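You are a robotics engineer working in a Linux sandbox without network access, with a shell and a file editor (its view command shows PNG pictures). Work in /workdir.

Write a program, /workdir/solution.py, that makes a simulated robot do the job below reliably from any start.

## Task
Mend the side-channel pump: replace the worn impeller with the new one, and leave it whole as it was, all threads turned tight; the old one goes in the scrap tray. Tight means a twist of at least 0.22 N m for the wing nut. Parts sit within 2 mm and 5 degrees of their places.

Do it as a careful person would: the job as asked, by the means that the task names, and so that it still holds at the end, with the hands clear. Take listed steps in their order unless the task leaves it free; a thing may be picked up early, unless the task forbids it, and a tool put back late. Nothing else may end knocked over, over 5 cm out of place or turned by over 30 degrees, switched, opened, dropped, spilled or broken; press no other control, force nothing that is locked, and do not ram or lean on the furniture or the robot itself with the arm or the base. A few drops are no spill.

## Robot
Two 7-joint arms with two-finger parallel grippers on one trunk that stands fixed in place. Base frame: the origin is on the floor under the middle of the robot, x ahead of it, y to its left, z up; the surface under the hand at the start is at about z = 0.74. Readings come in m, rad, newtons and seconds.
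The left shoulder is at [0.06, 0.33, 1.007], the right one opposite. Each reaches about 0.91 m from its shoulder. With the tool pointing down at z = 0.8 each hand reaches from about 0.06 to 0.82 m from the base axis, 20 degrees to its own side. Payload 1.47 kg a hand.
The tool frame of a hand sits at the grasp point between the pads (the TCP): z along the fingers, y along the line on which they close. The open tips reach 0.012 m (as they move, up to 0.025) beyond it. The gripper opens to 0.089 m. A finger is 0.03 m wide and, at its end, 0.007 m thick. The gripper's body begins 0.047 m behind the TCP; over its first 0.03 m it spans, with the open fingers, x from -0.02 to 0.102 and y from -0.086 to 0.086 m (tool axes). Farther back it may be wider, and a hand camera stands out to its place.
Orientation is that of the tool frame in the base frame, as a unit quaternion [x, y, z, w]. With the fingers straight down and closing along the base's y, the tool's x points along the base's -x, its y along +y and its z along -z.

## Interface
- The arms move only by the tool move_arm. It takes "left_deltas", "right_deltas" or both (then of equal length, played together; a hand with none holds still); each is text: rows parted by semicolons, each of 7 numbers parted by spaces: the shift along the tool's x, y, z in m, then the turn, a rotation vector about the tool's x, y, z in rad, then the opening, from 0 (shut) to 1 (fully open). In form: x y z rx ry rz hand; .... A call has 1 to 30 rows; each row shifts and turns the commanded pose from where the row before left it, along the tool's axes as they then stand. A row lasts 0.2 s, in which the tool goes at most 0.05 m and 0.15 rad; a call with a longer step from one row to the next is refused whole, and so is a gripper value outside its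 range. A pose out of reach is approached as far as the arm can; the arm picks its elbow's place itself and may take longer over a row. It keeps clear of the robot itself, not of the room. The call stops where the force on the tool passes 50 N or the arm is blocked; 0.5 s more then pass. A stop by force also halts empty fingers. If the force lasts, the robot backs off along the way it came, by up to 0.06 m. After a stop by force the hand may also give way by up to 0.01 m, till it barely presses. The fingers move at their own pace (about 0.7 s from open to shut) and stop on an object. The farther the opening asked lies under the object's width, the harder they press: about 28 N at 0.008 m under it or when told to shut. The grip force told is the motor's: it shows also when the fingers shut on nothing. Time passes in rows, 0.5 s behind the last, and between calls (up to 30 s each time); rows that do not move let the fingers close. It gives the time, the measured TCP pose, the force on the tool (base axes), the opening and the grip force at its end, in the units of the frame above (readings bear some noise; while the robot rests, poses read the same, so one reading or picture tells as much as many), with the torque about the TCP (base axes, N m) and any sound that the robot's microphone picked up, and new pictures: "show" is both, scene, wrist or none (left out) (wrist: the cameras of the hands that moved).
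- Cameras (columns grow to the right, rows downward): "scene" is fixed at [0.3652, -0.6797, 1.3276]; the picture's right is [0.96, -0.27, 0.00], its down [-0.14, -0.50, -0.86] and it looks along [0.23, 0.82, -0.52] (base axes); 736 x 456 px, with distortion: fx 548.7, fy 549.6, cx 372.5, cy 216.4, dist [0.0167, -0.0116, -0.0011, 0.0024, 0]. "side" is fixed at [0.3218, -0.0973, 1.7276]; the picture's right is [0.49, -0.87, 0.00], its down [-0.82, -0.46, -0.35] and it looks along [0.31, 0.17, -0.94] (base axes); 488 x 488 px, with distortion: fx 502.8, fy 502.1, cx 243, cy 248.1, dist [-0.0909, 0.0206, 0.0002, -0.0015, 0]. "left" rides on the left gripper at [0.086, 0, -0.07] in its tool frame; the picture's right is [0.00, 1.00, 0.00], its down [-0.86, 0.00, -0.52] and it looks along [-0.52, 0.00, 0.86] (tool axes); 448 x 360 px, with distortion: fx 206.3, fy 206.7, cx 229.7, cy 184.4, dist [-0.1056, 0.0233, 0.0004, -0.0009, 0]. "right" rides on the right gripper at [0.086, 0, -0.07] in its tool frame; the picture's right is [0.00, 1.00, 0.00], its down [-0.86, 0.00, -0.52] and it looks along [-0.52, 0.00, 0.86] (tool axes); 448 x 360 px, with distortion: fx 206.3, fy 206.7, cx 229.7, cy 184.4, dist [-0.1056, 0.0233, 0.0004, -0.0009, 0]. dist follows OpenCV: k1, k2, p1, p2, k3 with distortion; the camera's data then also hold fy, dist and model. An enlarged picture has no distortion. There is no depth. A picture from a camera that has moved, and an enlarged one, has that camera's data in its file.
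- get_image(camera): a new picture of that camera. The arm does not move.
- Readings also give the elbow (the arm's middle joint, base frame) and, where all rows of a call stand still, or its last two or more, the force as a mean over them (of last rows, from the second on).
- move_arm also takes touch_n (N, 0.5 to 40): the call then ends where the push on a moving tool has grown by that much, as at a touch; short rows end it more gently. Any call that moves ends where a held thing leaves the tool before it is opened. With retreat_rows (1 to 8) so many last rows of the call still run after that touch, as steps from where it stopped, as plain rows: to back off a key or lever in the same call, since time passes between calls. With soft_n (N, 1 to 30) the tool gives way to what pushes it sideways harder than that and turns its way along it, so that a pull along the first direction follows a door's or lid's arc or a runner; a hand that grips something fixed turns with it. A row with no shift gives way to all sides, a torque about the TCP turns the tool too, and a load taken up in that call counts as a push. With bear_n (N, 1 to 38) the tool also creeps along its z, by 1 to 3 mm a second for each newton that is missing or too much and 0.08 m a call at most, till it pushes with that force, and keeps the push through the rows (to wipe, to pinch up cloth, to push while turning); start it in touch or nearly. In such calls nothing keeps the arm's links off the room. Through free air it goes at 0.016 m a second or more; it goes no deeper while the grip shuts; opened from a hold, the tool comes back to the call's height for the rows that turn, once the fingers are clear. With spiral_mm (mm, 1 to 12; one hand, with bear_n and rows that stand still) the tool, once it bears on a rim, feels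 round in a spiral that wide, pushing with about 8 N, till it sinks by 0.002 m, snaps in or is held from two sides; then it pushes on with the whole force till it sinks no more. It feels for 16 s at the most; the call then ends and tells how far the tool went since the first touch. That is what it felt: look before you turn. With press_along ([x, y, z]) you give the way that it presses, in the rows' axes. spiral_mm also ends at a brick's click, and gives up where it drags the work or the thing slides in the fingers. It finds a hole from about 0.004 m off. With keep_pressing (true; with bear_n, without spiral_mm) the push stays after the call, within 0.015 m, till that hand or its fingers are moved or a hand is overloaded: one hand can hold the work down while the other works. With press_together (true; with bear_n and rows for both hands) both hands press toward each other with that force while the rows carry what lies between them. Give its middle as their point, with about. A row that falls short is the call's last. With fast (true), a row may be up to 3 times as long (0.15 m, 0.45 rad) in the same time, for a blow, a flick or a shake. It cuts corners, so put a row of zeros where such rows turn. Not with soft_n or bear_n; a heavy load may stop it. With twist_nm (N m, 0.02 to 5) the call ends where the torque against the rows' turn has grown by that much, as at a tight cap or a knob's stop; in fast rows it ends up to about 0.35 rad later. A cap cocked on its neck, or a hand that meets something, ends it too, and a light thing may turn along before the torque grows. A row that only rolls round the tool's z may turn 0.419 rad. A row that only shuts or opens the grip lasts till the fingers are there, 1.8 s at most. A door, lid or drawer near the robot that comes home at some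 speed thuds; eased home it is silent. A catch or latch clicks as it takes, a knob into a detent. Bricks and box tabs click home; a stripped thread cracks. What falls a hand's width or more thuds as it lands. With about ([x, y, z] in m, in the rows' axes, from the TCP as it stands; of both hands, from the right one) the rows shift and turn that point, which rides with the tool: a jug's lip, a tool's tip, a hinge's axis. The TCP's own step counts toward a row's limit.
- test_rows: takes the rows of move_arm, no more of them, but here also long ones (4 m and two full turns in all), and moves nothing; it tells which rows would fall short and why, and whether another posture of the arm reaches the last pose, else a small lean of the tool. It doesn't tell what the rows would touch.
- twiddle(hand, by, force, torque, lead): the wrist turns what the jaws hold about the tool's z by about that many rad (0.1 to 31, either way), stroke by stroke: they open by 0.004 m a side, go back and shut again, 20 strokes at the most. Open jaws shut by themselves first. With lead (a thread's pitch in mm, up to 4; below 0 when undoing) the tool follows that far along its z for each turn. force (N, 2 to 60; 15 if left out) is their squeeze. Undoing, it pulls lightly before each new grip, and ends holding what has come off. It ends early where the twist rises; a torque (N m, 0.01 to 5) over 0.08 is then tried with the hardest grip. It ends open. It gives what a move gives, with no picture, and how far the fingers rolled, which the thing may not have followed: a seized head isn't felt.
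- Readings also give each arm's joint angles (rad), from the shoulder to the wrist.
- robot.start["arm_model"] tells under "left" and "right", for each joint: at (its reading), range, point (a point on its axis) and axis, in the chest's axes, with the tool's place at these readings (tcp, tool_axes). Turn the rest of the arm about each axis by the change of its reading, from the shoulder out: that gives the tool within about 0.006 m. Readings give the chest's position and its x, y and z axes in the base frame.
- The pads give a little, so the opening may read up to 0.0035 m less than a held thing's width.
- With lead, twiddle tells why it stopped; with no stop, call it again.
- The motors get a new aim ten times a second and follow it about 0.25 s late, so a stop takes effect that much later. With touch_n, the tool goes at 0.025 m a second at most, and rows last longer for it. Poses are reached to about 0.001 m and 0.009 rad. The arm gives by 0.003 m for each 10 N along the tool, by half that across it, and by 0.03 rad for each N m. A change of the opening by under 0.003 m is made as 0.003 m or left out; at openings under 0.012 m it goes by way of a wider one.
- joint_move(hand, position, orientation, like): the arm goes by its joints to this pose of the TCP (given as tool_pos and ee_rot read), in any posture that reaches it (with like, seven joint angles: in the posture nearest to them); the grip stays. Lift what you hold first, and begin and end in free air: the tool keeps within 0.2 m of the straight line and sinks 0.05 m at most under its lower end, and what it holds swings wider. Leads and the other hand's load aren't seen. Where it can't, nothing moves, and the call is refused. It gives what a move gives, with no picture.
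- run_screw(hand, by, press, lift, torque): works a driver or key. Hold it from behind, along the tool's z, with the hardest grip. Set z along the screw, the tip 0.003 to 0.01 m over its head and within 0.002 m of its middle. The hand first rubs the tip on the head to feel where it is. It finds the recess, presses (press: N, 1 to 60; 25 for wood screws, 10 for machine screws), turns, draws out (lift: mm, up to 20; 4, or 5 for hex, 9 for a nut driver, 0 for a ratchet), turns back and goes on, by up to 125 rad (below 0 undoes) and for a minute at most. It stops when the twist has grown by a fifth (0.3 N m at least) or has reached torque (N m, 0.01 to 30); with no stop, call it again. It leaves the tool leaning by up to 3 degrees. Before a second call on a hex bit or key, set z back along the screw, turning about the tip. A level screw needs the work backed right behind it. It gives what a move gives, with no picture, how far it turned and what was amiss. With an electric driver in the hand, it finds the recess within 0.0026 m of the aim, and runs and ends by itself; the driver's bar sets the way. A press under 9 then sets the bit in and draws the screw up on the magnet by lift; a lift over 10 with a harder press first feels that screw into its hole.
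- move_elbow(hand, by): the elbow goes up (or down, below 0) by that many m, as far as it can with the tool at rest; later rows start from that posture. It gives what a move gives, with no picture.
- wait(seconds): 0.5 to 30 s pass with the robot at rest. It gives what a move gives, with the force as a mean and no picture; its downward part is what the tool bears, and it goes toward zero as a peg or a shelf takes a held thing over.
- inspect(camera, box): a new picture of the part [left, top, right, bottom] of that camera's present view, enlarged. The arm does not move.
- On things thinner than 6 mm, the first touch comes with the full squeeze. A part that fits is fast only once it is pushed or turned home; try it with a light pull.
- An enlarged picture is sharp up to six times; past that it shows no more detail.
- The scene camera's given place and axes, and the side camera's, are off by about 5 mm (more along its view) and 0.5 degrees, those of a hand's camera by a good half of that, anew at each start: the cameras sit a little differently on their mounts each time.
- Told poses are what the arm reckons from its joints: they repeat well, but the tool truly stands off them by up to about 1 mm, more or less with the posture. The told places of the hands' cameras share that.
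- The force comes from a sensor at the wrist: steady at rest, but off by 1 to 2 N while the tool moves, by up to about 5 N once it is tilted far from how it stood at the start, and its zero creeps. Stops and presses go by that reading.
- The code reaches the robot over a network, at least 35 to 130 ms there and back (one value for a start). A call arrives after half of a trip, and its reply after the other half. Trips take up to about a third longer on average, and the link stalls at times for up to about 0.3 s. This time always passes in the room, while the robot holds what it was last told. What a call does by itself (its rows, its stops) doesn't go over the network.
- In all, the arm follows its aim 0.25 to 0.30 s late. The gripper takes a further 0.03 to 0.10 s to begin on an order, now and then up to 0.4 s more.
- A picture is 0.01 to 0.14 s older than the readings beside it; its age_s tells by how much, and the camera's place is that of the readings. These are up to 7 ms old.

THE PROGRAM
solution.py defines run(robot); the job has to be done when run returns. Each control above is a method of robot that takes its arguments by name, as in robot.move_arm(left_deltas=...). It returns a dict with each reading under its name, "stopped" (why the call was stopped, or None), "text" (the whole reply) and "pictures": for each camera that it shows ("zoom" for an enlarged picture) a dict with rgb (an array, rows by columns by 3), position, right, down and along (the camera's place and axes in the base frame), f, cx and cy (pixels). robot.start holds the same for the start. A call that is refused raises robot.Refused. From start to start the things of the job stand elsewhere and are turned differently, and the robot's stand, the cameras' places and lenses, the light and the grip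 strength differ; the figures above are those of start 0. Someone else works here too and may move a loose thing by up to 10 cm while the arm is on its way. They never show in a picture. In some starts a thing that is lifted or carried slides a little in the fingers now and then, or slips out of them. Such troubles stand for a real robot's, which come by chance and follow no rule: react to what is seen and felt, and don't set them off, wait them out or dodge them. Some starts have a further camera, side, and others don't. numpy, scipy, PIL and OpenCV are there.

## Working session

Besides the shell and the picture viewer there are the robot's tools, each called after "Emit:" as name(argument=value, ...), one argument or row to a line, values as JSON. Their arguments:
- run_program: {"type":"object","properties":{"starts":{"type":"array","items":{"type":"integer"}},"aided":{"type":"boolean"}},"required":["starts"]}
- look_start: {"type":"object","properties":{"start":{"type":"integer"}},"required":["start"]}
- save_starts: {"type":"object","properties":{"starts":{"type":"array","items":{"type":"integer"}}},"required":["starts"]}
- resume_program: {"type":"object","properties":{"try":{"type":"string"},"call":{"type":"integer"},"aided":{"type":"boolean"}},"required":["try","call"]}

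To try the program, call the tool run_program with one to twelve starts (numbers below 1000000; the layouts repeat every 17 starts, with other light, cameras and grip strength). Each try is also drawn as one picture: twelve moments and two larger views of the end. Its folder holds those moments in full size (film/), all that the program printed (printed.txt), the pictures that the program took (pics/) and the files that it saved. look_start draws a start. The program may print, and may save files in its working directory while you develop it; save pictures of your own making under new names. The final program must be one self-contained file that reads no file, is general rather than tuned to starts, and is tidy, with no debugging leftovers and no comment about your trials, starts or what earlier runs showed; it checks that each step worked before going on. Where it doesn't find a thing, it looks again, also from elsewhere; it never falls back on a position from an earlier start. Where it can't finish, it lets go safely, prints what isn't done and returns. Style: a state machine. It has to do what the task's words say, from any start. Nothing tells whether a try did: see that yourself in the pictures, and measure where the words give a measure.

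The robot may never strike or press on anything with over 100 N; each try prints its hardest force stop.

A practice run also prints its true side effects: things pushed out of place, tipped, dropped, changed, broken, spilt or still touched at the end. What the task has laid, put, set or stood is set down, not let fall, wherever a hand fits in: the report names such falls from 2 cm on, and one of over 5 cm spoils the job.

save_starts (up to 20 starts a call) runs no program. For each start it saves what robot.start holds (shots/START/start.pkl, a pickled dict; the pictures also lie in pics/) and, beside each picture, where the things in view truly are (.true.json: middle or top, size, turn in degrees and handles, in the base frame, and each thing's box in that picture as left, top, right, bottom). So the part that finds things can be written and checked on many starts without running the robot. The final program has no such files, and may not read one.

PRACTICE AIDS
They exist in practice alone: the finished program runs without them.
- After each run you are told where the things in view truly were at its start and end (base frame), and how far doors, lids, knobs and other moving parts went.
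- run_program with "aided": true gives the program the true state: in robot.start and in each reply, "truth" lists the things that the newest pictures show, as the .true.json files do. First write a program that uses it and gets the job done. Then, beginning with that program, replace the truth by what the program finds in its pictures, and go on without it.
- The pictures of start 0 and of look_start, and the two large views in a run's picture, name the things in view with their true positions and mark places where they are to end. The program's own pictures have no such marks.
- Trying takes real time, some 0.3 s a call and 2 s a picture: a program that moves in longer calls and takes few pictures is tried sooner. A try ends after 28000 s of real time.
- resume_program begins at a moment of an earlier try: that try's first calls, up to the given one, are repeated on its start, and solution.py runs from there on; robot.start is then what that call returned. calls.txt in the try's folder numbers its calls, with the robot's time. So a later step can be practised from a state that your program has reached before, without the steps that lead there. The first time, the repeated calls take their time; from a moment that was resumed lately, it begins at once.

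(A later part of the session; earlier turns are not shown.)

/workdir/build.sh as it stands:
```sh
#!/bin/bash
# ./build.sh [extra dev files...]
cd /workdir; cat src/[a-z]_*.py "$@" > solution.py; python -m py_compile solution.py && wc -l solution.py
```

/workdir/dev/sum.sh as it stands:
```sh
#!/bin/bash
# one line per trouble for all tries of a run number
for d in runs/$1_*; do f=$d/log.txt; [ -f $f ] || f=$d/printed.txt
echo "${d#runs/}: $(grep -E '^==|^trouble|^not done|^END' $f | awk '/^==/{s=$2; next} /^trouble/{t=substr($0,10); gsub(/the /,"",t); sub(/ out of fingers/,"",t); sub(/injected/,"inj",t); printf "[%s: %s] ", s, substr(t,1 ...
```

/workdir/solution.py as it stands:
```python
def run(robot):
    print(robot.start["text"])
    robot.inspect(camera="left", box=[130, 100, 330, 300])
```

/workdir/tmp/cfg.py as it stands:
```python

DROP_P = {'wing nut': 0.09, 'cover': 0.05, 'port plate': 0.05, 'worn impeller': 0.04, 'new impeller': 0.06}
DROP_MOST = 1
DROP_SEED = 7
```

Emit:
resume_program(
  try="runs/027_start404",
  call=46,
  aided=true,
)

```text
start 404: the program ran to its end; ended at 68 s after 1 calls; force stops 0; side effects: ch nut2 is still touched; picture: runs/029_start404/film.png
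truly, at the start (base frame, m): new impeller middle [0.504, 0.106, 0.754], turned 136.0 degrees; port plate middle [0.62, 0.25, 0.793], turned -90.0 degrees; pump cover middle [0.62, 0.25, 0.808], turned -90.0 degrees; wing nut middle [0.62, 0.312, 0.818], turned -90.0 degrees; wing nut middle [0.62, 0.188, 0.818], turned -90.0 degrees; worn impeller middle [0.62, 0.25, 0.784], turned -90.0 degrees; scrap tray top [0.64, -0.1, 0.744], turned 90.0 degrees; scrap tray middle [0.64, -0.1, 0.757], turned -90.0 degrees
truly, at the end (base frame, m): new impeller middle [0.504, 0.106, 0.754], turned 136.0 degrees; port plate middle [0.62, 0.25, 0.793], turned -90.0 degrees; pump cover middle [0.62, 0.25, 0.808], turned -90.0 degrees; wing nut middle [0.62, 0.312, 0.818], turned -90.0 degrees; wing nut middle [0.62, 0.188, 0.819], turned 90.0 degrees; worn impeller middle [0.62, 0.25, 0.784], turned -90.0 degrees; scrap tray top [0.64, -0.1, 0.744], turned 90.0 degrees; leaflet middle [0.849, 0.275, 0.873], turned -103.0 degrees; scrap tray middle [0.64, -0.1, 0.757], turned -90.0 degrees
time: 67.9
left_tool_pos: [0.6196, 0.188, 0.8368]
left_ee_rot: [0.709, -0.705, 0.001, 0.001]
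left_ft_force: [0.3, 0.0, 0.1]
left_wrist_torque: [-0.04, -0.05, 0.01]
left_gripper_width: 0.0168
left_grasp_force: 28.1
left_joint angles: [0.223, 0.499, 0.03, 1.754, -0.016, 0.888, -1.307]
left_elbow: [0.2409, 0.2869, 1.239]
right_tool_pos: [0.5803, -0.4786, 0.9703]
right_ee_rot: [0.431, 0.902, 0.0, -0.001]
right_ft_force: [0.1, 0.4, -0.1]
right_wrist_torque: [-0.05, 0.01, 0.01]
right_gripper_width: 0.0888
right_grasp_force: 0.1
right_joint angles: [-0.436, 0.241, 0.176, 1.733, -0.045, 1.173, -2.496]
right_elbow: [0.1729, -0.3721, 1.2789]
left joints allow a turn about the tool's z of: [2.269, -4.887]
chest position: [0.0001, -0.0002, 1.007]
chest axes: [[1.0, 0.0, 0.0], [0.0, 1.0, 0.0], [0.0, 0.0, 1.0]]
stopped in row 2 (left hand): the force on the tool changed by as much as was asked; the commanded pose now lies on the row's line, as far along as the tool got
```

```bash
cd /workdir; ./build.sh; cat > dev/last.py <<'E'
import sys, glob, cv2, numpy as np
run=sys.argv[1]; tiles=[]
for d in sorted(glob.glob(f'runs/{run}_*')):
    z=sorted(glob.glob(d+'/pics/*_zoom.png'), key=lambda p:int(p.split('/')[-1].split('_')[0]))
    ims=[cv2.resize(cv2.imread(p),(210,170)) for p in (z[-3],z[-1])]
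    t=np.hstack(ims); cv2.putText(t,d.split('start')[-1],(4,16),0,0.55,(255,255,255),2); tiles.append(t)
while len(tiles)%3: tiles.append(np.zeros_like(tiles[0]))
cv2.imwrite(f'tmp/last_{run}.png', np.vstack([np.hstack(tiles[i:i+3]) for i in range(0,len(tiles),3)]))
E
python dev/last.py 027
```

```text
1662 solution.py
```

View /workdir/tmp/last_027.png

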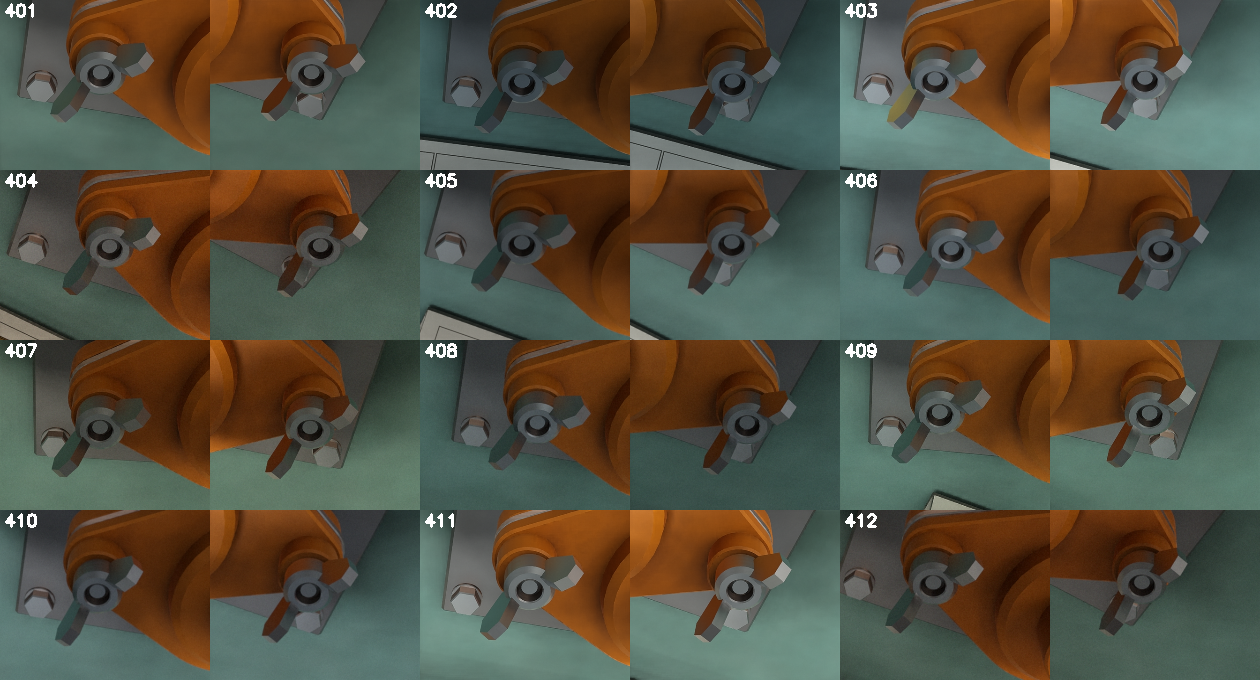

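```bash
cd /workdir; sed -i 's/DROP_SEED = 7/DROP_SEED = 11/' tmp/cfg.py; ./build.sh tmp/cfg.py dev/tail.py
```

```text
1787 solution.py
```

Emit:
run_program(
  starts=[501,502,503,504,505,506,507,508,509,510,511,512],
  aided=true,
)

```text
start 501: the program ran to its end; ended at 961 s after 545 calls; force stops 0; side effects: none; picture: runs/030_start501/film.png
truly, at the start (base frame, m): new impeller middle [0.569, -0.047, 0.754], turned 81.0 degrees; port plate middle [0.62, 0.15, 0.793], turned -90.0 degrees; pump cover middle [0.62, 0.15, 0.808], turned -90.0 degrees; wing nut middle [0.62, 0.212, 0.818], turned -90.0 degrees; wing nut middle [0.62, 0.088, 0.818], turned -90.0 degrees; worn impeller middle [0.62, 0.15, 0.784], turned -90.0 degrees; scrap tray top [0.64, -0.2, 0.744], turned 90.0 degrees; scrap tray middle [0.64, -0.2, 0.757], turned -90.0 degrees
truly, at the end (base frame, m): new impeller middle [0.62, 0.15, 0.784], turned 93.0 degrees; port plate middle [0.62, 0.15, 0.793], turned -90.0 degrees; pump cover middle [0.62, 0.15, 0.808], turned -90.0 degrees; wing nut middle [0.62, 0.212, 0.818], turned -25.0 degrees; wing nut middle [0.62, 0.088, 0.818], turned 142.0 degrees; worn impeller middle [0.641, -0.196, 0.758], turned -155.0 degrees; scrap tray top [0.64, -0.2, 0.744], turned 90.0 degrees; scrap tray middle [0.64, -0.2, 0.757], turned -90.0 degrees; carton of drain cocks middle [0.975, -0.47, 0.77], turned -95.0 degrees
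a wing nut is tight at 0.60 N m
a wing nut is tight at 0.54 N m
END 545 960.6 real 1573

start 502: the program ran to its end; ended at 1265 s after 599 calls; force stops 0; side effects: none; picture: runs/030_start502/film.png
truly, at the start (base frame, m): new impeller middle [0.691, -0.038, 0.754], turned 90.0 degrees; port plate middle [0.62, 0.1, 0.793], turned -90.0 degrees; pump cover middle [0.62, 0.1, 0.808], turned -90.0 degrees; wing nut middle [0.62, 0.162, 0.818], turned -90.0 degrees; wing nut middle [0.62, 0.038, 0.818], turned -90.0 degrees; worn impeller middle [0.62, 0.1, 0.784], turned -90.0 degrees; scrap tray top [0.64, -0.25, 0.744], turned 90.0 degrees
truly, at the end (base frame, m): new impeller middle [0.62, 0.1, 0.784], turned 33.0 degrees; port plate middle [0.62, 0.101, 0.793], turned -90.0 degrees; pump cover middle [0.62, 0.101, 0.808], turned -90.0 degrees; wing nut middle [0.62, 0.162, 0.818], turned 152.0 degrees; wing nut middle [0.62, 0.038, 0.818], turned 144.0 degrees; worn impeller middle [0.638, -0.252, 0.758], turned -148.0 degrees; scrap tray top [0.64, -0.25, 0.744], turned 90.0 degrees; scrap tray middle [0.64, -0.25, 0.757], turned -90.0 degrees; carton of drain cocks middle [0.975, -0.52, 0.77], turned -95.0 degrees
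a wing nut is tight at 0.66 N m
a wing nut is tight at 0.45 N m
END 599 1265.1 real 2116

start 503: the program ran to its end; ended at 802 s after 455 calls; force stops 0; side effects: none; picture: runs/030_start503/film.png
truly, at the start (base frame, m): new impeller middle [0.603, -0.005, 0.754], turned -163.0 degrees; port plate middle [0.62, 0.15, 0.793], turned -90.0 degrees; pump cover middle [0.62, 0.15, 0.808], turned -90.0 degrees; wing nut middle [0.62, 0.212, 0.818], turned -90.0 degrees; wing nut middle [0.62, 0.088, 0.818], turned -90.0 degrees; worn impeller middle [0.62, 0.15, 0.784], turned -90.0 degrees; scrap tray top [0.64, -0.2, 0.744], turned 90.0 degrees; scrap tray middle [0.64, -0.2, 0.757], turned -90.0 degrees
truly, at the end (base frame, m): new impeller middle [0.62, 0.151, 0.784], turned -151.0 degrees; port plate middle [0.62, 0.151, 0.793], turned -90.0 degrees; pump cover middle [0.62, 0.15, 0.808], turned -90.0 degrees; wing nut middle [0.62, 0.212, 0.818], turned 178.0 degrees; wing nut middle [0.62, 0.088, 0.818], turned -38.0 degrees; worn impeller middle [0.64, -0.209, 0.758], turned -156.0 degrees; scrap tray top [0.642, -0.204, 0.744], turned 91.0 degrees; scrap tray middle [0.642, -0.204, 0.757], turned -89.0 degrees; carton of drain cocks middle [0.975, -0.47, 0.77], turned -95.0 degrees
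a wing nut is tight at 0.60 N m
a wing nut is tight at 0.48 N m
END 455 801.9 real 1364

start 504: the program ran to its end; ended at 899 s after 503 calls; force stops 0; side effects: none; picture: runs/030_start504/film.png
truly, at the start (base frame, m): new impeller middle [0.619, 0.237, 0.754], turned -33.0 degrees; port plate middle [0.67, 0.1, 0.793], turned -90.0 degrees; pump cover middle [0.67, 0.1, 0.808], turned -90.0 degrees; wing nut middle [0.67, 0.162, 0.818], turned -90.0 degrees; wing nut middle [0.67, 0.038, 0.818], turned -90.0 degrees; worn impeller middle [0.67, 0.1, 0.784], turned -90.0 degrees; scrap tray top [0.69, -0.25, 0.744], turned 90.0 degrees
truly, at the end (base frame, m): new impeller middle [0.67, 0.1, 0.784], turned -31.0 degrees; port plate middle [0.67, 0.101, 0.793], turned -90.0 degrees; pump cover middle [0.671, 0.1, 0.808], turned -90.0 degrees; wing nut middle [0.67, 0.162, 0.818], turned -25.0 degrees; wing nut middle [0.67, 0.038, 0.818], turned 143.0 degrees; worn impeller middle [0.688, -0.25, 0.758], turned -126.0 degrees; scrap tray top [0.69, -0.25, 0.744], turned 90.0 degrees; scrap tray middle [0.69, -0.25, 0.757], turned -90.0 degrees
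a wing nut is tight at 0.46 N m
a wing nut is tight at 0.48 N m
END 503 898.9 real 1483

start 505: the program ran to its end; ended at 909 s after 500 calls; force stops 0; side effects: none; picture: runs/030_start505/film.png
truly, at the start (base frame, m): new impeller middle [0.648, 0.023, 0.754], turned -74.0 degrees; port plate middle [0.62, 0.15, 0.793], turned -90.0 degrees; pump cover middle [0.62, 0.15, 0.808], turned -90.0 degrees; wing nut middle [0.62, 0.212, 0.818], turned -90.0 degrees; wing nut middle [0.62, 0.088, 0.818], turned -90.0 degrees; worn impeller middle [0.62, 0.15, 0.784], turned -90.0 degrees; scrap tray top [0.64, -0.2, 0.744], turned 90.0 degrees; scrap tray middle [0.64, -0.2, 0.757], turned -90.0 degrees
truly, at the end (base frame, m): new impeller middle [0.62, 0.15, 0.784], turned -30.0 degrees; port plate middle [0.62, 0.15, 0.793], turned -90.0 degrees; pump cover middle [0.62, 0.15, 0.808], turned -90.0 degrees; wing nut middle [0.62, 0.212, 0.818], turned -19.0 degrees; wing nut middle [0.62, 0.088, 0.818], turned 143.0 degrees; worn impeller middle [0.638, -0.198, 0.758], turned -154.0 degrees; scrap tray top [0.64, -0.2, 0.744], turned 90.0 degrees; scrap tray middle [0.64, -0.2, 0.757], turned -90.0 degrees; leaflet middle [0.832, 0.26, 0.873], turned -88.0 degrees; carton of drain cocks middle [0.975, -0.47, 0.77], turned -95.0 degrees
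a wing nut is tight at 0.60 N m
a wing nut is tight at 0.48 N m
END 500 908.5 real 1494

start 506: the program ran to its end; ended at 955 s after 478 calls; force stops 0; side effects: none; picture: runs/030_start506/film.png
truly, at the start (base frame, m): new impeller middle [0.504, 0.106, 0.754], turned 136.0 degrees; port plate middle [0.62, 0.25, 0.793], turned -90.0 degrees; pump cover middle [0.62, 0.25, 0.808], turned -90.0 degrees; wing nut middle [0.62, 0.312, 0.818], turned -90.0 degrees; wing nut middle [0.62, 0.188, 0.818], turned -90.0 degrees; worn impeller middle [0.62, 0.25, 0.784], turned -90.0 degrees; scrap tray top [0.64, -0.1, 0.744], turned 90.0 degrees; scrap tray middle [0.64, -0.1, 0.757], turned -90.0 degrees
truly, at the end (base frame, m): new impeller middle [0.62, 0.25, 0.784], turned 150.0 degrees; port plate middle [0.621, 0.25, 0.793], turned -90.0 degrees; pump cover middle [0.621, 0.25, 0.808], turned -90.0 degrees; wing nut middle [0.62, 0.312, 0.818], turned 164.0 degrees; wing nut middle [0.62, 0.188, 0.818], turned 150.0 degrees; worn impeller middle [0.638, -0.099, 0.758], turned -106.0 degrees; scrap tray top [0.64, -0.1, 0.744], turned 90.0 degrees; leaflet middle [0.849, 0.275, 0.873], turned -103.0 degrees; scrap tray middle [0.64, -0.1, 0.757], turned -90.0 degrees
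a wing nut is tight at 0.59 N m
a wing nut is tight at 0.46 N m
END 478 955.4 real 1665

start 507: the program ran to its end; ended at 771 s after 431 calls; force stops 0; side effects: none; picture: runs/030_start507/film.png
truly, at the start (base frame, m): new impeller middle [0.609, 0.061, 0.754], turned -98.0 degrees; port plate middle [0.72, 0.2, 0.793], turned -90.0 degrees; pump cover middle [0.72, 0.2, 0.808], turned -90.0 degrees; wing nut middle [0.72, 0.262, 0.818], turned -90.0 degrees; wing nut middle [0.72, 0.138, 0.818], turned -90.0 degrees; worn impeller middle [0.72, 0.2, 0.784], turned -90.0 degrees; scrap tray top [0.74, -0.15, 0.744], turned 90.0 degrees
truly, at the end (base frame, m): new impeller middle [0.72, 0.2, 0.784], turned -90.0 degrees; port plate middle [0.72, 0.2, 0.793], turned -90.0 degrees; pump cover middle [0.72, 0.2, 0.808], turned -90.0 degrees; wing nut middle [0.72, 0.262, 0.818], turned 171.0 degrees; wing nut middle [0.72, 0.138, 0.818], turned -32.0 degrees; worn impeller middle [0.742, -0.15, 0.758], turned -140.0 degrees; scrap tray top [0.74, -0.15, 0.744], turned 90.0 degrees; leaflet middle [0.943, 0.312, 0.873], turned -97.0 degrees; scrap tray middle [0.74, -0.15, 0.757], turned -90.0 degrees
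a wing nut is tight at 0.53 N m
a wing nut is tight at 0.44 N m
END 431 771.3 real 1313

start 508: the program ran to its end; ended at 850 s after 471 calls; force stops 0; side effects: none; picture: runs/030_start508/film.png
truly, at the start (base frame, m): new impeller middle [0.71, -0.015, 0.754], turned -85.0 degrees; port plate middle [0.62, 0.15, 0.793], turned -90.0 degrees; pump cover middle [0.62, 0.15, 0.808], turned -90.0 degrees; wing nut middle [0.62, 0.212, 0.818], turned -90.0 degrees; wing nut middle [0.62, 0.088, 0.818], turned -90.0 degrees; worn impeller middle [0.62, 0.15, 0.784], turned -90.0 degrees; scrap tray top [0.64, -0.2, 0.744], turned 90.0 degrees; scrap tray middle [0.64, -0.2, 0.757], turned -90.0 degrees
truly, at the end (base frame, m): new impeller middle [0.62, 0.15, 0.784], turned -90.0 degrees; port plate middle [0.621, 0.15, 0.793], turned -90.0 degrees; pump cover middle [0.62, 0.151, 0.808], turned -90.0 degrees; wing nut middle [0.62, 0.212, 0.818], turned 162.0 degrees; wing nut middle [0.62, 0.088, 0.818], turned -41.0 degrees; worn impeller middle [0.639, -0.201, 0.758], turned -155.0 degrees; scrap tray top [0.64, -0.2, 0.744], turned 90.0 degrees; scrap tray middle [0.64, -0.2, 0.757], turned -90.0 degrees; carton of drain cocks middle [0.975, -0.47, 0.77], turned -95.0 degrees
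a wing nut is tight at 0.63 N m
a wing nut is tight at 0.44 N m
END 471 849.7 real 1392

start 509: the program ran to its end; ended at 908 s after 522 calls; force stops 0; side effects: none; picture: runs/030_start509/film.png
truly, at the start (base frame, m): new impeller middle [0.478, 0.011, 0.754], turned 66.0 degrees; port plate middle [0.62, 0.05, 0.793], turned -90.0 degrees; pump cover middle [0.62, 0.05, 0.808], turned -90.0 degrees; wing nut middle [0.62, 0.112, 0.818], turned -90.0 degrees; wing nut middle [0.62, -0.012, 0.818], turned -90.0 degrees; worn impeller middle [0.62, 0.05, 0.784], turned -90.0 degrees; scrap tray top [0.635, -0.16, 0.744], turned 0.0 degrees; scrap tray middle [0.635, -0.16, 0.757], turned 180.0 degrees
truly, at the end (base frame, m): new impeller middle [0.62, 0.05, 0.784], turned 91.0 degrees; port plate middle [0.62, 0.051, 0.793], turned -90.0 degrees; pump cover middle [0.621, 0.05, 0.808], turned -90.0 degrees; wing nut middle [0.62, 0.112, 0.818], turned 150.0 degrees; wing nut middle [0.62, -0.012, 0.818], turned 133.0 degrees; worn impeller middle [0.635, -0.159, 0.758], turned -138.0 degrees; scrap tray top [0.635, -0.16, 0.744], turned 0.0 degrees; scrap tray middle [0.635, -0.16, 0.757], turned 180.0 degrees
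a wing nut is tight at 0.51 N m
a wing nut is tight at 0.46 N m
END 522 907.8 real 1503

start 510: the program ran to its end; ended at 1051 s after 624 calls; force stops 0; side effects: none; picture: runs/030_start510/film.png
truly, at the start (base frame, m): new impeller middle [0.596, -0.044, 0.754], turned -140.0 degrees; port plate middle [0.62, 0.15, 0.793], turned -90.0 degrees; pump cover middle [0.62, 0.15, 0.808], turned -90.0 degrees; wing nut middle [0.62, 0.212, 0.818], turned -90.0 degrees; wing nut middle [0.62, 0.088, 0.818], turned -90.0 degrees; worn impeller middle [0.62, 0.15, 0.784], turned -90.0 degrees; scrap tray top [0.64, -0.2, 0.744], turned 90.0 degrees
truly, at the end (base frame, m): new impeller middle [0.62, 0.15, 0.784], turned -150.0 degrees; port plate middle [0.62, 0.15, 0.793], turned -90.0 degrees; pump cover middle [0.62, 0.15, 0.808], turned -90.0 degrees; wing nut middle [0.62, 0.088, 0.818], turned -39.0 degrees; wing nut middle [0.62, 0.212, 0.818], turned 137.0 degrees; worn impeller middle [0.638, -0.2, 0.758], turned -142.0 degrees; scrap tray top [0.64, -0.2, 0.744], turned 90.0 degrees; scrap tray middle [0.64, -0.2, 0.757], turned -90.0 degrees; leaflet middle [0.865, 0.191, 0.873], turned -88.0 degrees; carton of drain cocks middle [0.975, -0.47, 0.77], turned -95.0 degrees
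a wing nut is tight at 0.52 N m
a wing nut is tight at 0.67 N m
END 624 1050.5 real 1673

start 511: the program ran to its end; ended at 874 s after 488 calls; force stops 0; side effects: none; picture: runs/030_start511/film.png
truly, at the start (base frame, m): new impeller middle [0.611, -0.13, 0.754], turned 169.0 degrees; port plate middle [0.67, 0.05, 0.793], turned -90.0 degrees; pump cover middle [0.67, 0.05, 0.808], turned -90.0 degrees; wing nut middle [0.67, 0.112, 0.818], turned -90.0 degrees; wing nut middle [0.67, -0.012, 0.818], turned -90.0 degrees; worn impeller middle [0.67, 0.05, 0.784], turned -90.0 degrees; scrap tray top [0.69, -0.3, 0.744], turned 90.0 degrees; scrap tray middle [0.69, -0.3, 0.757], turned -90.0 degrees
truly, at the end (base frame, m): new impeller middle [0.67, 0.051, 0.784], turned -151.0 degrees; port plate middle [0.671, 0.051, 0.793], turned -90.0 degrees; pump cover middle [0.671, 0.051, 0.808], turned -90.0 degrees; wing nut middle [0.67, 0.112, 0.818], turned -29.0 degrees; wing nut middle [0.67, -0.012, 0.818], turned 138.0 degrees; worn impeller middle [0.687, -0.3, 0.758], turned -141.0 degrees; scrap tray top [0.69, -0.3, 0.744], turned 90.0 degrees; scrap tray middle [0.69, -0.3, 0.757], turned -90.0 degrees
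a wing nut is tight at 0.46 N m
a wing nut is tight at 0.53 N m
END 488 873.7 real 1429

start 512: the program ran to its end; ended at 854 s after 491 calls; force stops 0; side effects: none; picture: runs/030_start512/film.png
truly, at the start (base frame, m): new impeller middle [0.723, 0.116, 0.754], turned -70.0 degrees; port plate middle [0.62, 0.15, 0.793], turned -90.0 degrees; pump cover middle [0.62, 0.15, 0.808], turned -90.0 degrees; wing nut middle [0.62, 0.212, 0.818], turned -90.0 degrees; wing nut middle [0.62, 0.088, 0.818], turned -90.0 degrees; worn impeller middle [0.62, 0.15, 0.784], turned -90.0 degrees; scrap tray top [0.64, -0.2, 0.744], turned 90.0 degrees; scrap tray middle [0.64, -0.2, 0.757], turned -90.0 degrees
truly, at the end (base frame, m): new impeller middle [0.62, 0.15, 0.784], turned -90.0 degrees; port plate middle [0.62, 0.15, 0.793], turned -90.0 degrees; pump cover middle [0.62, 0.15, 0.808], turned -90.0 degrees; wing nut middle [0.62, 0.212, 0.818], turned 158.0 degrees; wing nut middle [0.62, 0.088, 0.818], turned 152.0 degrees; worn impeller middle [0.641, -0.201, 0.758], turned -146.0 degrees; scrap tray top [0.64, -0.2, 0.744], turned 90.0 degrees; scrap tray middle [0.64, -0.2, 0.757], turned -90.0 degrees; carton of drain cocks middle [0.975, -0.47, 0.77], turned -95.0 degrees
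a wing nut is tight at 0.43 N m
a wing nut is tight at 0.48 N m
END 491 853.6 real 1399
```

```bash
cd /workdir; ./build.sh; dev/sum.sh 030 | cut -c1-700; grep -c INJECT runs/030_*/log.txt | cut -d: -f2 | paste -sd+ | bc
```

```text
1662 solution.py
030_start501: [undo_nuts: wing nut slipped (inj)] [undo_nuts: wing nut slipped (inj)] [lift_cover: cover slipped (inj)] [lift_plate: port plate slipped (inj)] [scrap_worn: worn impeller slipped] [fit_new: new impeller slipped] [fit_new: new impeller slipped] [fit_new: new impeller slipped (inj)] [fit_plate: port plate slipped (inj)] [run_nuts_on: wing nut slipped (inj)] END 545 960.6 real 1573 
030_start502: [undo_nuts: wing nut slipped (inj)] [undo_nuts: left arm fell short of its aim] [undo_nuts: left arm fell short of its aim] [undo_nuts: left arm fell short of its aim] [undo_nuts: left arm fell short of its aim] [undo_nuts: left arm fell short of its aim] [undo_nuts: left arm fell short of its aim] [undo_nuts: wing nut slipped (inj)] [lift_plate: port plate slipped (inj)] [scrap_worn: worn impeller slipped (inj)] [fit_new: new impeller slipped (inj)] [fit_cover: cover slipped (inj)] [run_nuts_on: wing nut slipped (inj)] END 599 1265.1 real 2116 
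030_start503: [lift_cover: cover slipped (inj)] [lift_plate: port plate slipped (inj)] [scrap_worn: worn impeller slipped (inj)] [run_nuts_on: wing nut slipped (inj)] [run_nuts_on: wing nut slipped (inj)] END 455 801.9 real 1364 
030_start504: [undo_nuts: wing nut slipped (inj)] [undo_nuts: wing nut slipped (inj)] [scrap_worn: worn impeller slipped (inj)] [fit_new: fingers didn't close on new impeller] [fit_new: new impeller slipped (inj)] [run_nuts_on: wing nut slipped (inj)] [run_nuts_on: wing nut slipped (inj)] END 503 898.9 real 1483 
030_start505: [undo_nuts: wing nut slipped (inj)] [lift_plate: port plate slipped (inj)] [scrap_worn: worn impeller slipped] [fit_new: stopped in row 11 (left hand): held thing left tool; command] [fit_plate: port plate slipped] [run_nuts_on: wing nut slipped (inj)] [run_nuts_on: fingers didn't close on wing nut] [run_nuts_on: wing nut slipped (inj)] END 500 908.5 real 1494 
030_start506: [undo_nuts: a wing nut doesn't turn freely] [undo_nuts: wing nut slipped (inj)] [lift_plate: port plate slipped (inj)] [scrap_worn: worn impeller slipped (inj)] [fit_plate: port plate slipped (inj)] [run_nuts_on: wing nut slipped (inj)] END 478 955.4 real 1665 
030_start507: [undo_nuts: wing nut slipped (inj)] [fit_plate: port plate slipped (inj)] [run_nuts_on: fingers didn't close on wing nut] [run_nuts_on: wing nut slipped (inj)] END 431 771.3 real 1313 
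030_start508: [undo_nuts: wing nut slipped (inj)] [undo_nuts: wing nut slipped (inj)] [lift_cover: cover slipped (inj)] [lift_plate: port plate slipped (inj)] [scrap_worn: worn impeller slipped (inj)] [fit_new: new impeller slipped (inj)] [fit_new: new impeller slipped] [fit_plate: port plate slipped (inj)] [fit_plate: port plate slipped] [run_nuts_on: wing nut slipped (inj)] [run_nuts_on: fingers didn't close on wing nut] END 471 849.7 real 1392 
030_start509: [undo_nuts: wing nut slipped (inj)] [undo_nuts: wing nut slipped] [undo_nuts: wing nut slipped (inj)] [lift_plate: port plate slipped (inj)] [scrap_worn: worn impeller slipped (inj)] [fit_new: new impeller slipped (inj)] [run_nuts_on: wing nut slipped (inj)] [run_nuts_on: wing nut slipped (inj)] [run_nuts_on: fingers didn't close on wing nut] END 522 907.8 real 1503 
030_start510: [undo_nuts: wing nut slipped (inj)] [lift_plate: port plate slipped (inj)] [scrap_worn: worn impeller slipped (inj)] [fit_new: new impeller slipped (inj)] [fit_plate: port plate slipped (inj)] [run_nuts_on: wing nut slipped (inj)] [run_nuts_on: fingers met something on their way to wing nut] [run_nuts_on: wing nut slipped (inj)] [run_nuts_on: fingers didn't close on wing nut] END 624 1050.5 real 1673 
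030_start511: [undo_nuts: wing nut slipped (inj)] [lift_cover: cover slipped (inj)] [lift_plate: port plate slipped (inj)] [scrap_worn: worn impeller slipped (inj)] [fit_new: fingers didn't close on new impeller] [fit_new: new impeller slipped (inj)] [fit_plate: port plate slipped (inj)] [run_nuts_on: wing nut slipped (inj)] [run_nuts_on: wing nut slipped (inj)] END 488 873.7 real 1429 
030_start512: [undo_nuts: wing nut slipped (inj)] [undo_nuts: fingers didn't close on wing nut] [undo_nuts: stopped in row 1 (left hand): held thing left tool; commande] [undo_nuts: fingers didn't close on wing nut] [undo_nuts: fingers didn't close on wing nut] [undo_nuts: fingers didn't close on wing nut] [undo_nuts: fingers didn't close on wing nut] [scrap_worn: worn impeller slipped (inj)] [run_nuts_on: wing nut slipped (inj)] END 491 853.6 real 1399 bash: bc: command not found
```

```bash
cd /workdir; f=runs/030_start502/log.txt; n=$(grep -n INJECT $f | head -1 | cut -d: -f1); sed -n "$n,\$p" $f | grep -v "match v\|^   view" | cut -c1-190 | head -62
```

```text
   INJECT wing nut row 0 travel<set_down
    #73 131.2 l travel<set_down n2 p[571.9  60.3 877.1] u302.2 l0.1 F[ 0.3 -0.1  0. ] Tz0.0 w28.9 e63 j[ 1.   0.5 -0.6] 
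trouble: the wing nut slipped out of the fingers (injected)
    #74 132.5 l set_jaws<empty_hands n1 p[572.2  60.2 877.2] u302.2 l0.1 F[ 0.16 -0.18  0.04] Tz0.0 w46.9 e63 j[ 1.   0.5 -0.6] 
== undo_nuts call 74 t=132.5 real 214
    #75 133.7 l travel<hover n3 p[572.1  60.  877.3] u325.1 l0.3 F[-0.3 -0.3  0. ] Tz0.0 w88.7 e71 j[ 1.   0.5 -0.7] 
     recog v15 wing nut [554.   30.1 747.1] y27.6 t88.0 = 0.34 (m 0.34)
   SIGHT wing nut False [([0.62, 0.162, 0.818], -90.0, 0), ([0.62, 0.038, 0.825], -96.0, 0)]
    #78 139.8 l travel<hover n3 p[572.4  60.4 970.1] u325.0 l0.1 F[ 0.   0.1 -0.2] Tz-0.01 w88.7 e59 j[ 1.   0.5 -0.7] 
     recog v17 wing nut [ 226.7 -356.9  758.6] y-31.6 t90.1 = 0.61 (m 0.61)
      ! 82 move_arm ['left hand out of reach, approached as far as the arm can: row 13 (row 13: the arm would meet the other arm; short by 0.021 m and 0.035 rad)']
    #82 149.8 l travel<hover n13 p[ 229.8 -334.6  878.4] u325.3 l0.3 F[-0.5 -0.1 -0.4] Tz-0.01 w88.7 e69 j[0.9 1.1 0.9] 
trouble: the left arm fell short of its aim
== undo_nuts call 82 t=149.8 real 241
    #83 152.8 l travel<hover n12 p[571.5  60.4 876.4] u325.1 l0.2 F[-0.2 -0.4 -0.3] Tz0.0 w88.7 e104 j[-0.2  0.6  0.9] 
      * 84 move_elbow left [ 0.17  0.48  0.38  1.7  -0.2   1.    2.66]
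      ! 84 move_elbow ['left hand out of reach, approached as far as the arm can: row 1']
     recog v18 wing nut [554.8  26.4 744. ] y12.9 t89.7 = 0.30 (m 0.30)
   SIGHT wing nut False [([0.62, 0.162, 0.818], -90.0, 0), ([0.62, 0.038, 0.825], -96.0, 0)]
    #87 160.2 l travel<hover n3 p[571.1  60.6 970.7] u325.1 l0.3 F[-0.1  0.   0. ] Tz-0.01 w88.7 e29 j[0.2 0.4 0.4] 
     recog v20 wing nut [ 222.3 -363.6  750.7] y-31.7 t90.1 = 0.42 (m 0.42)
     recog v21 wing nut [ 215.3 -595.9  740. ] y-6.2 t0.0 = 0.24 (m 0.24)
     recog v22 wing nut [ 245.6 -649.7  740. ] y38.2 t0.0 = 0.00 (m 0.70)
     recog v23 wing nut [ 701.9 -230.9  740. ] y89.3 t0.0 = 0.00 (m 0.27)
     recog v24 wing nut [ 580.4 -228.9  740. ] y90.8 t0.0 = 0.29 (m 0.29)
      ! 95 move_arm ['left hand out of reach, approached as far as the arm can: row 13 (row 13: the arm would meet the other arm; short by 0.038 m and 0.052 rad)']
    #95 188.5 l travel<hover n13 p[ 237.9 -329.6  883. ] u325.6 l0.2 F[0.  0.2 0.4] Tz0.0 w88.7 e46 j[1.  0.9 0.5] 
trouble: the left arm fell short of its aim
== undo_nuts call 95 t=188.5 real 315
    #96 191.6 l travel<hover n12 p[570.8  61.3 877.5] u325.1 l0.3 F[ 0.  -0.1  0.5] Tz-0.01 w88.7 e35 j[0.2 0.5 0.4] 
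     recog v25 wing nut [554.4  28.1 745.5] y18.9 t88.6 = 0.32 (m 0.32)
   SIGHT wing nut False [([0.62, 0.162, 0.818], -90.0, 0), ([0.62, 0.038, 0.825], -96.0, 0)]
    #99 197.6 l travel<hover n3 p[572.   60.2 970.4] u325.0 l0.2 F[-0.1  0.  -0.1] Tz-0.01 w88.7 e28 j[0.2 0.4 0.4] 
     recog v27 wing nut [ 233.2 -346.1  760.1] y-31.6 t90.0 = 0.54 (m 0.54)
     recog v28 wing nut [ 819.9 -113.9  740.4] y-92.6 t60.8 = 0.37 (m 0.37)
     recog v29 wing nut [ 215.8 -595.1  740. ] y1.2 t0.0 = 0.29 (m 0.29)
     recog v30 wing nut [ 244.  -654.4  740. ] y30.0 t0.0 = 0.00 (m 0.00)
     recog v31 wing nut [ 703.8 -230.3  740. ] y81.4 t0.0 = 0.00 (m 0.23)
      ! 107 move_arm ['left hand out of reach, approached as far as the arm can: row 12 (row 12: the arm would meet the other arm; short by 0.018 m and 0.035 rad)']
    #107 227.8 l travel<hover n12 p[ 235.3 -327.7  881. ] u325.3 l0.2 F[-0.1 -0.2 -0.8] Tz-0.01 w88.7 e47 j[1.  0.9 0.5] 
trouble: the left arm fell short of its aim
== undo_nuts call 107 t=227.8 real 393
    #108 230.9 l travel<hover n12 p[570.4  61.6 875.1] u325.2 l0.4 F[ 0.1  0.  -0.1] Tz-0.01 w88.7 e34 j[0.2 0.5 0.3] 
     recog v32 wing nut [554.5  28.1 746.1] y-15.3 t91.8 = 0.29 (m 0.29)
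   SIGHT wing nut False [([0.62, 0.162, 0.818], -90.0, 0), ([0.62, 0.038, 0.825], -96.0, 0)]
    #111 237.7 l travel<hover n3 p[572.1  60.1 970.2] u324.9 l0.1 F[-0.2  0.1 -0.3] Tz0.0 w88.7 e31 j[0.2 0.4 0.4] 
     recog v34 wing nut [ 228.  -354.7  758.7] y-31.5 t89.7 = 0.43 (m 0.43)
     recog v35 wing nut [ 849.8 -145.4  748.6] y-103.0 t64.2 = 0.36 (m 0.36)
     recog v36 wing nut [ 213.9 -589.2  739.4] y158.7 t21.0 = 0.39 (m 0.39)
     recog v37 wing nut [ 244.1 -655.4  740. ] y42.0 t0.0 = 0.00 (m 0.00)
     recog v38 wing nut [ 579.4 -228.5  740. ] y87.1 t0.0 = 0.27 (m 0.27)
      ! 119 move_arm ['left hand out of reach, approached as far as the arm can: row 13 (row 13: the arm would meet the other arm; short by 0.025 m and 0.035 rad)']
    #119 271.9 l travel<hover n13 p[ 234.7 -330.9  881.3] u325.7 l0.6 F[-1.4  0.   0. ] Tz0.0 w88.7 e46 j[1.  0.9 0.6] 
trouble: the left arm fell short of its aim
== undo_nuts call 119 t=271.9 real 504
    #120 275.0 l travel<hover n12 p[572.1  59.9 877.9] u325.1 l0.4 F[-0.6 -0.4 -0.1] Tz0.01 w88.7 e37 j[0.2 0.5 0.4] 
     recog v39 wing nut [595.1  62.4 753.3] y114.3 t62.0 = 0.38 (m 0.38)
   SIGHT wing nut False [([0.62, 0.162, 0.818], -90.0, 0), ([0.62, 0.038, 0.825], -96.0, 0)]
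    #123 281.4 l travel<hover n3 p[572.   60.2 970.1] u325.1 l0.2 F[-0.5 -0.4 -0.3] Tz0.0 w88.7 e29 j[0.2 0.4 0.4] 
     recog v41 wing nut [ 215.6 -342.7  740. ] y2.3 t0.0 = 0.38 (m 0.38)
     recog v42 wing nut [ 215.7 -595.1  740. ] y-0.1 t0.0 = 0.27 (m 0.27)
     recog v43 wing nut [ 242.8 -653.3  740. ] y5.9 t0.0 = 0.01 (m 0.01)
```

```bash
cd /workdir; f=runs/030_start512/log.txt; n=$(grep -n INJECT $f | head -1 | cut -d: -f1); sed -n "$n,\$p" $f | grep -E "SIGHT|GRIP|trouble|set_jaws<take|take<|INJECT" | cut -c1-200 | head -50
```

```text
   INJECT wing nut row 4 travel<set_down
trouble: the wing nut slipped out of the fingers (injected)
   SIGHT wing nut False [([0.62, 0.212, 0.818], -90.0, 0), ([0.41, 0.154, 0.747], -98.0, 119)]
   SIGHT wing nut True [418.1 152.1 751.9] y83.0 t118.9 mid [409.1 153.3 746.9] low 740.0 [([0.62, 0.212, 0.818], -90.0, 0), ([0.41, 0.154, 0.747], -98.0, 119)]
   GRIP wing nut left w39 pitch 89 det 12.9 play 20 slant 30 wind 28 lean 0 gap 20.0
    #92 158.9 l take<put_aside n26 p[397.5 154.5 766.3] u27.0 l30.3 F[ 0.   0.7 -0.6] Tz-0.05 w58.8 e15 j[ 1.   0.1 -0.5] 
    #93 160.0 l set_jaws<take n1 p[397.1 153.6 768.4] u27.3 l30.1 F[-1.39 -0.02  5.43] Tz-0.02 w0.0 e14 j[ 1.   0.1 -0.5] 
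    #94 161.8 l set_jaws<take n1 p[397.7 153.4 768.2] u27.1 l30.0 F[-0.09  1.03  0.23] Tz-0.07 w58.8 e14 j[ 1.   0.1 -0.5] 
    #95 163.8 l take<put_aside n3 p[334.  154.4 874.9] u32.8 l30.2 F[-0.2  0.6 -0.4] Tz-0.05 w58.8 e79 j[ 1.  -0.6 -0.4] 
trouble: the fingers didn't close on the wing nut
   SIGHT wing nut True [437.5 174.8 753.6] y104.4 t117.4 mid [429.8 169.7 748.8] low 740.0 [([0.62, 0.212, 0.818], -90.0, 0), ([0.431, 0.17, 0.747], -57.0, 119)]
   GRIP wing nut left w39 pitch 119 det 9.5 play 20 slant 8 wind 53 lean 0 gap 20.0
    #105 179.3 l take<put_aside n23 p[425.2 169.5 766.1] u53.1 l8.0 F[-0.6  0.8  0.9] Tz0.01 w59.2 e67 j[ 1.4  0.3 -0.9] STOP
trouble: stopped in row 1 (left hand): the held thing left the tool; the commanded pose is now the measured one
   SIGHT wing nut True [430.4 169.1 752.5] y-177.9 t116.4 mid [428.6 160.  747.8] low 740.0 [([0.62, 0.212, 0.818], -90.0, 0), ([0.429, 0.16, 0.747], -11.0, 119)]
   GRIP wing nut left w39 pitch 107 det 8.6 play 20 slant 11 wind 107 lean 0 gap 20.0
    #117 197.2 l take<put_aside n23 p[429.3 155.4 766.5] u106.7 l10.9 F[-0.7  0.5  2.2] Tz0.0 w59.2 e75 j[ 1.2  0.4 -0.7] 
    #118 198.9 l set_jaws<take n1 p[431.3 154.5 769.6] u106.8 l11.0 F[ 1.12 -0.5   6.11] Tz-0.02 w18.1 e74 j[ 1.2  0.4 -0.7] 
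    #119 200.9 l set_jaws<take n1 p[430.5 154.8 770. ] u106.8 l11.0 F[ 0.14  0.05 -0.3 ] Tz0.0 w59.2 e74 j[ 1.2  0.4 -0.7] 
    #120 202.1 l take<put_aside n3 p[436.  136.6 873.7] u108.6 l10.6 F[-0.2  0.1 -0.7] Tz0.0 w59.2 e25 j[ 1.3  0.1 -0.8] 
trouble: the fingers didn't close on the wing nut
   SIGHT wing nut True [432.  164.6 751.9] y109.0 t114.9 mid [424.  159.7 747.5] low 740.0 [([0.62, 0.212, 0.818], -90.0, 0), ([0.425, 0.16, 0.747], -59.0, 119)]
   GRIP wing nut left w39 pitch 85 det 12.4 play 20 slant 30 wind 56 lean 0 gap 20.0
    #130 218.6 l take<put_aside n26 p[414.4 154.  766.7] u56.7 l30.1 F[-0.1  0.2 -0.5] Tz-0.03 w58.8 e32 j[ 1.   0.2 -0.4] 
    #131 219.8 l set_jaws<take n1 p[412.9 153.5 768.4] u56.6 l30.0 F[-2.01  0.41  5.57] Tz-0.03 w0.0 e32 j[ 1.   0.2 -0.4] 
    #132 221.9 l set_jaws<take n1 p[412.3 154.2 768.2] u56.6 l30.1 F[-0.24  0.49  0.14] Tz-0.01 w59.2 e30 j[ 1.   0.2 -0.4] 
    #133 223.1 l take<put_aside n3 p[360.5 123.1 875.5] u64.5 l29.6 F[-0.2 -0.3 -0.6] Tz0.0 w59.2 e27 j[ 1.1 -0.3 -0.3] 
trouble: the fingers didn't close on the wing nut
   SIGHT wing nut True [448.1 168.7 753.2] y106.9 t118.4 mid [440.2 164.  748.3] low 740.0 [([0.62, 0.212, 0.818], -90.0, 0), ([0.441, 0.164, 0.747], -60.0, 119)]
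   GRIP wing nut left w39 pitch 89 det 13.3 play 20 slant 30 wind 40 lean 0 gap 20.0
    #143 238.8 l take<put_aside n26 p[430.1 160.8 766.6] u39.8 l30.1 F[-0.5  0.4 -0.7] Tz-0.06 w58.8 e22 j[ 0.9  0.2 -0.4] 
    #144 240.4 l set_jaws<take n1 p[430.  160.1 768.6] u40.0 l29.8 F[-1.77  1.15  5.03] Tz-0.04 w0.0 e21 j[ 0.9  0.2 -0.4] 
    #145 242.4 l set_jaws<take n1 p[429.2 160.6 768.1] u39.9 l29.8 F[-0.4   0.34 -0.17] Tz-0.04 w58.8 e21 j[ 0.9  0.2 -0.4] 
    #146 244.3 l take<put_aside n3 p[371.3 142.5 875.4] u46.2 l29.8 F[-0.3  0.1 -0.6] Tz-0.02 w58.8 e39 j[ 1.  -0.4 -0.3] 
trouble: the fingers didn't close on the wing nut
   SIGHT wing nut True [463.3 167.7 751.8] y168.7 t114.0 mid [459.2 159.2 747.5] low 740.0 [([0.62, 0.212, 0.818], -90.0, 0), ([0.46, 0.159, 0.747], -25.0, 119)]
   GRIP wing nut left w39 pitch 107 det 8.6 play 20 slant 9 wind 90 lean 0 gap 19.3
    #155 258.8 l take<put_aside n23 p[459.2 154.8 766.1] u90.4 l8.8 F[-0.4  0.5  1.4] Tz0.01 w58.8 e61 j[ 1.   0.4 -0.6] 
    #156 260.5 l set_jaws<take n1 p[460.6 153.6 770.1] u90.6 l9.0 F[-0.05 -0.16  6.92] Tz0.0 w17.6 e61 j[ 1.   0.4 -0.6] 
    #157 262.1 l set_jaws<take n1 p[460.7 153.6 770.3] u90.4 l9.0 F[-0.3   0.06 -0.15] Tz-0.01 w59.2 e60 j[ 1.   0.4 -0.6] 
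    #158 263.4 l take<put_aside n3 p[461.9 140.  872.7] u92.0 l9.0 F[-0.1  0.1 -0.6] Tz-0.01 w59.2 e26 j[ 1.1  0.1 -0.6] 
trouble: the fingers didn't close on the wing nut
   SIGHT wing nut True [463.8 161.4 751.8] y108.3 t117.8 mid [455.1 158.5 747. ] low 740.0 [([0.62, 0.212, 0.818], -90.0, 0), ([0.456, 0.158, 0.747], -72.0, 119)]
   GRIP wing nut left w39 pitch 107 det 8.6 play 20 slant 11 wind 42 lean 0 gap 20.0
    #168 278.3 l take<put_aside n23 p[450.6 156.8 766.5] u42.5 l10.9 F[-0.4 -0.3 -0.5] Tz0.0 w58.8 e30 j[ 0.9  0.2 -0.4] 
    #169 280.1 l set_jaws<take n1 p[450.3 156.4 766.8] u42.6 l10.9 F[-0.34 -0.16 -0.22] Tz-0.01 w38.8 e30 j[ 0.9  0.2 -0.4] 
   SIGHT cover True [619.2 149.9 788.6] y0.0 t0.5 mid [619.2 150.1 807.6] low 788.0 [([0.62, 0.15, 0.808], -90.0, 0)]
   GRIP cover left w36 pitch -0 det 0.0 play 20 slant 0 wind 328 lean 0 gap 10.2
    #222 396.7 l take<put_aside n9 p[618.9 150.3 834.8] u327.9 l0.6 F[-0.4  0.3 -0.5] Tz0.0 w56.0 e59 j[ 0.7  0.6 -0.5] 
    #223 397.8 l set_jaws<take n1 p[619.  150.5 835.1] u327.9 l0.6 F[-0.06  0.54 -0.31] Tz-0.01 w35.6 e60 j[ 0.7  0.6 -0.5] 
```

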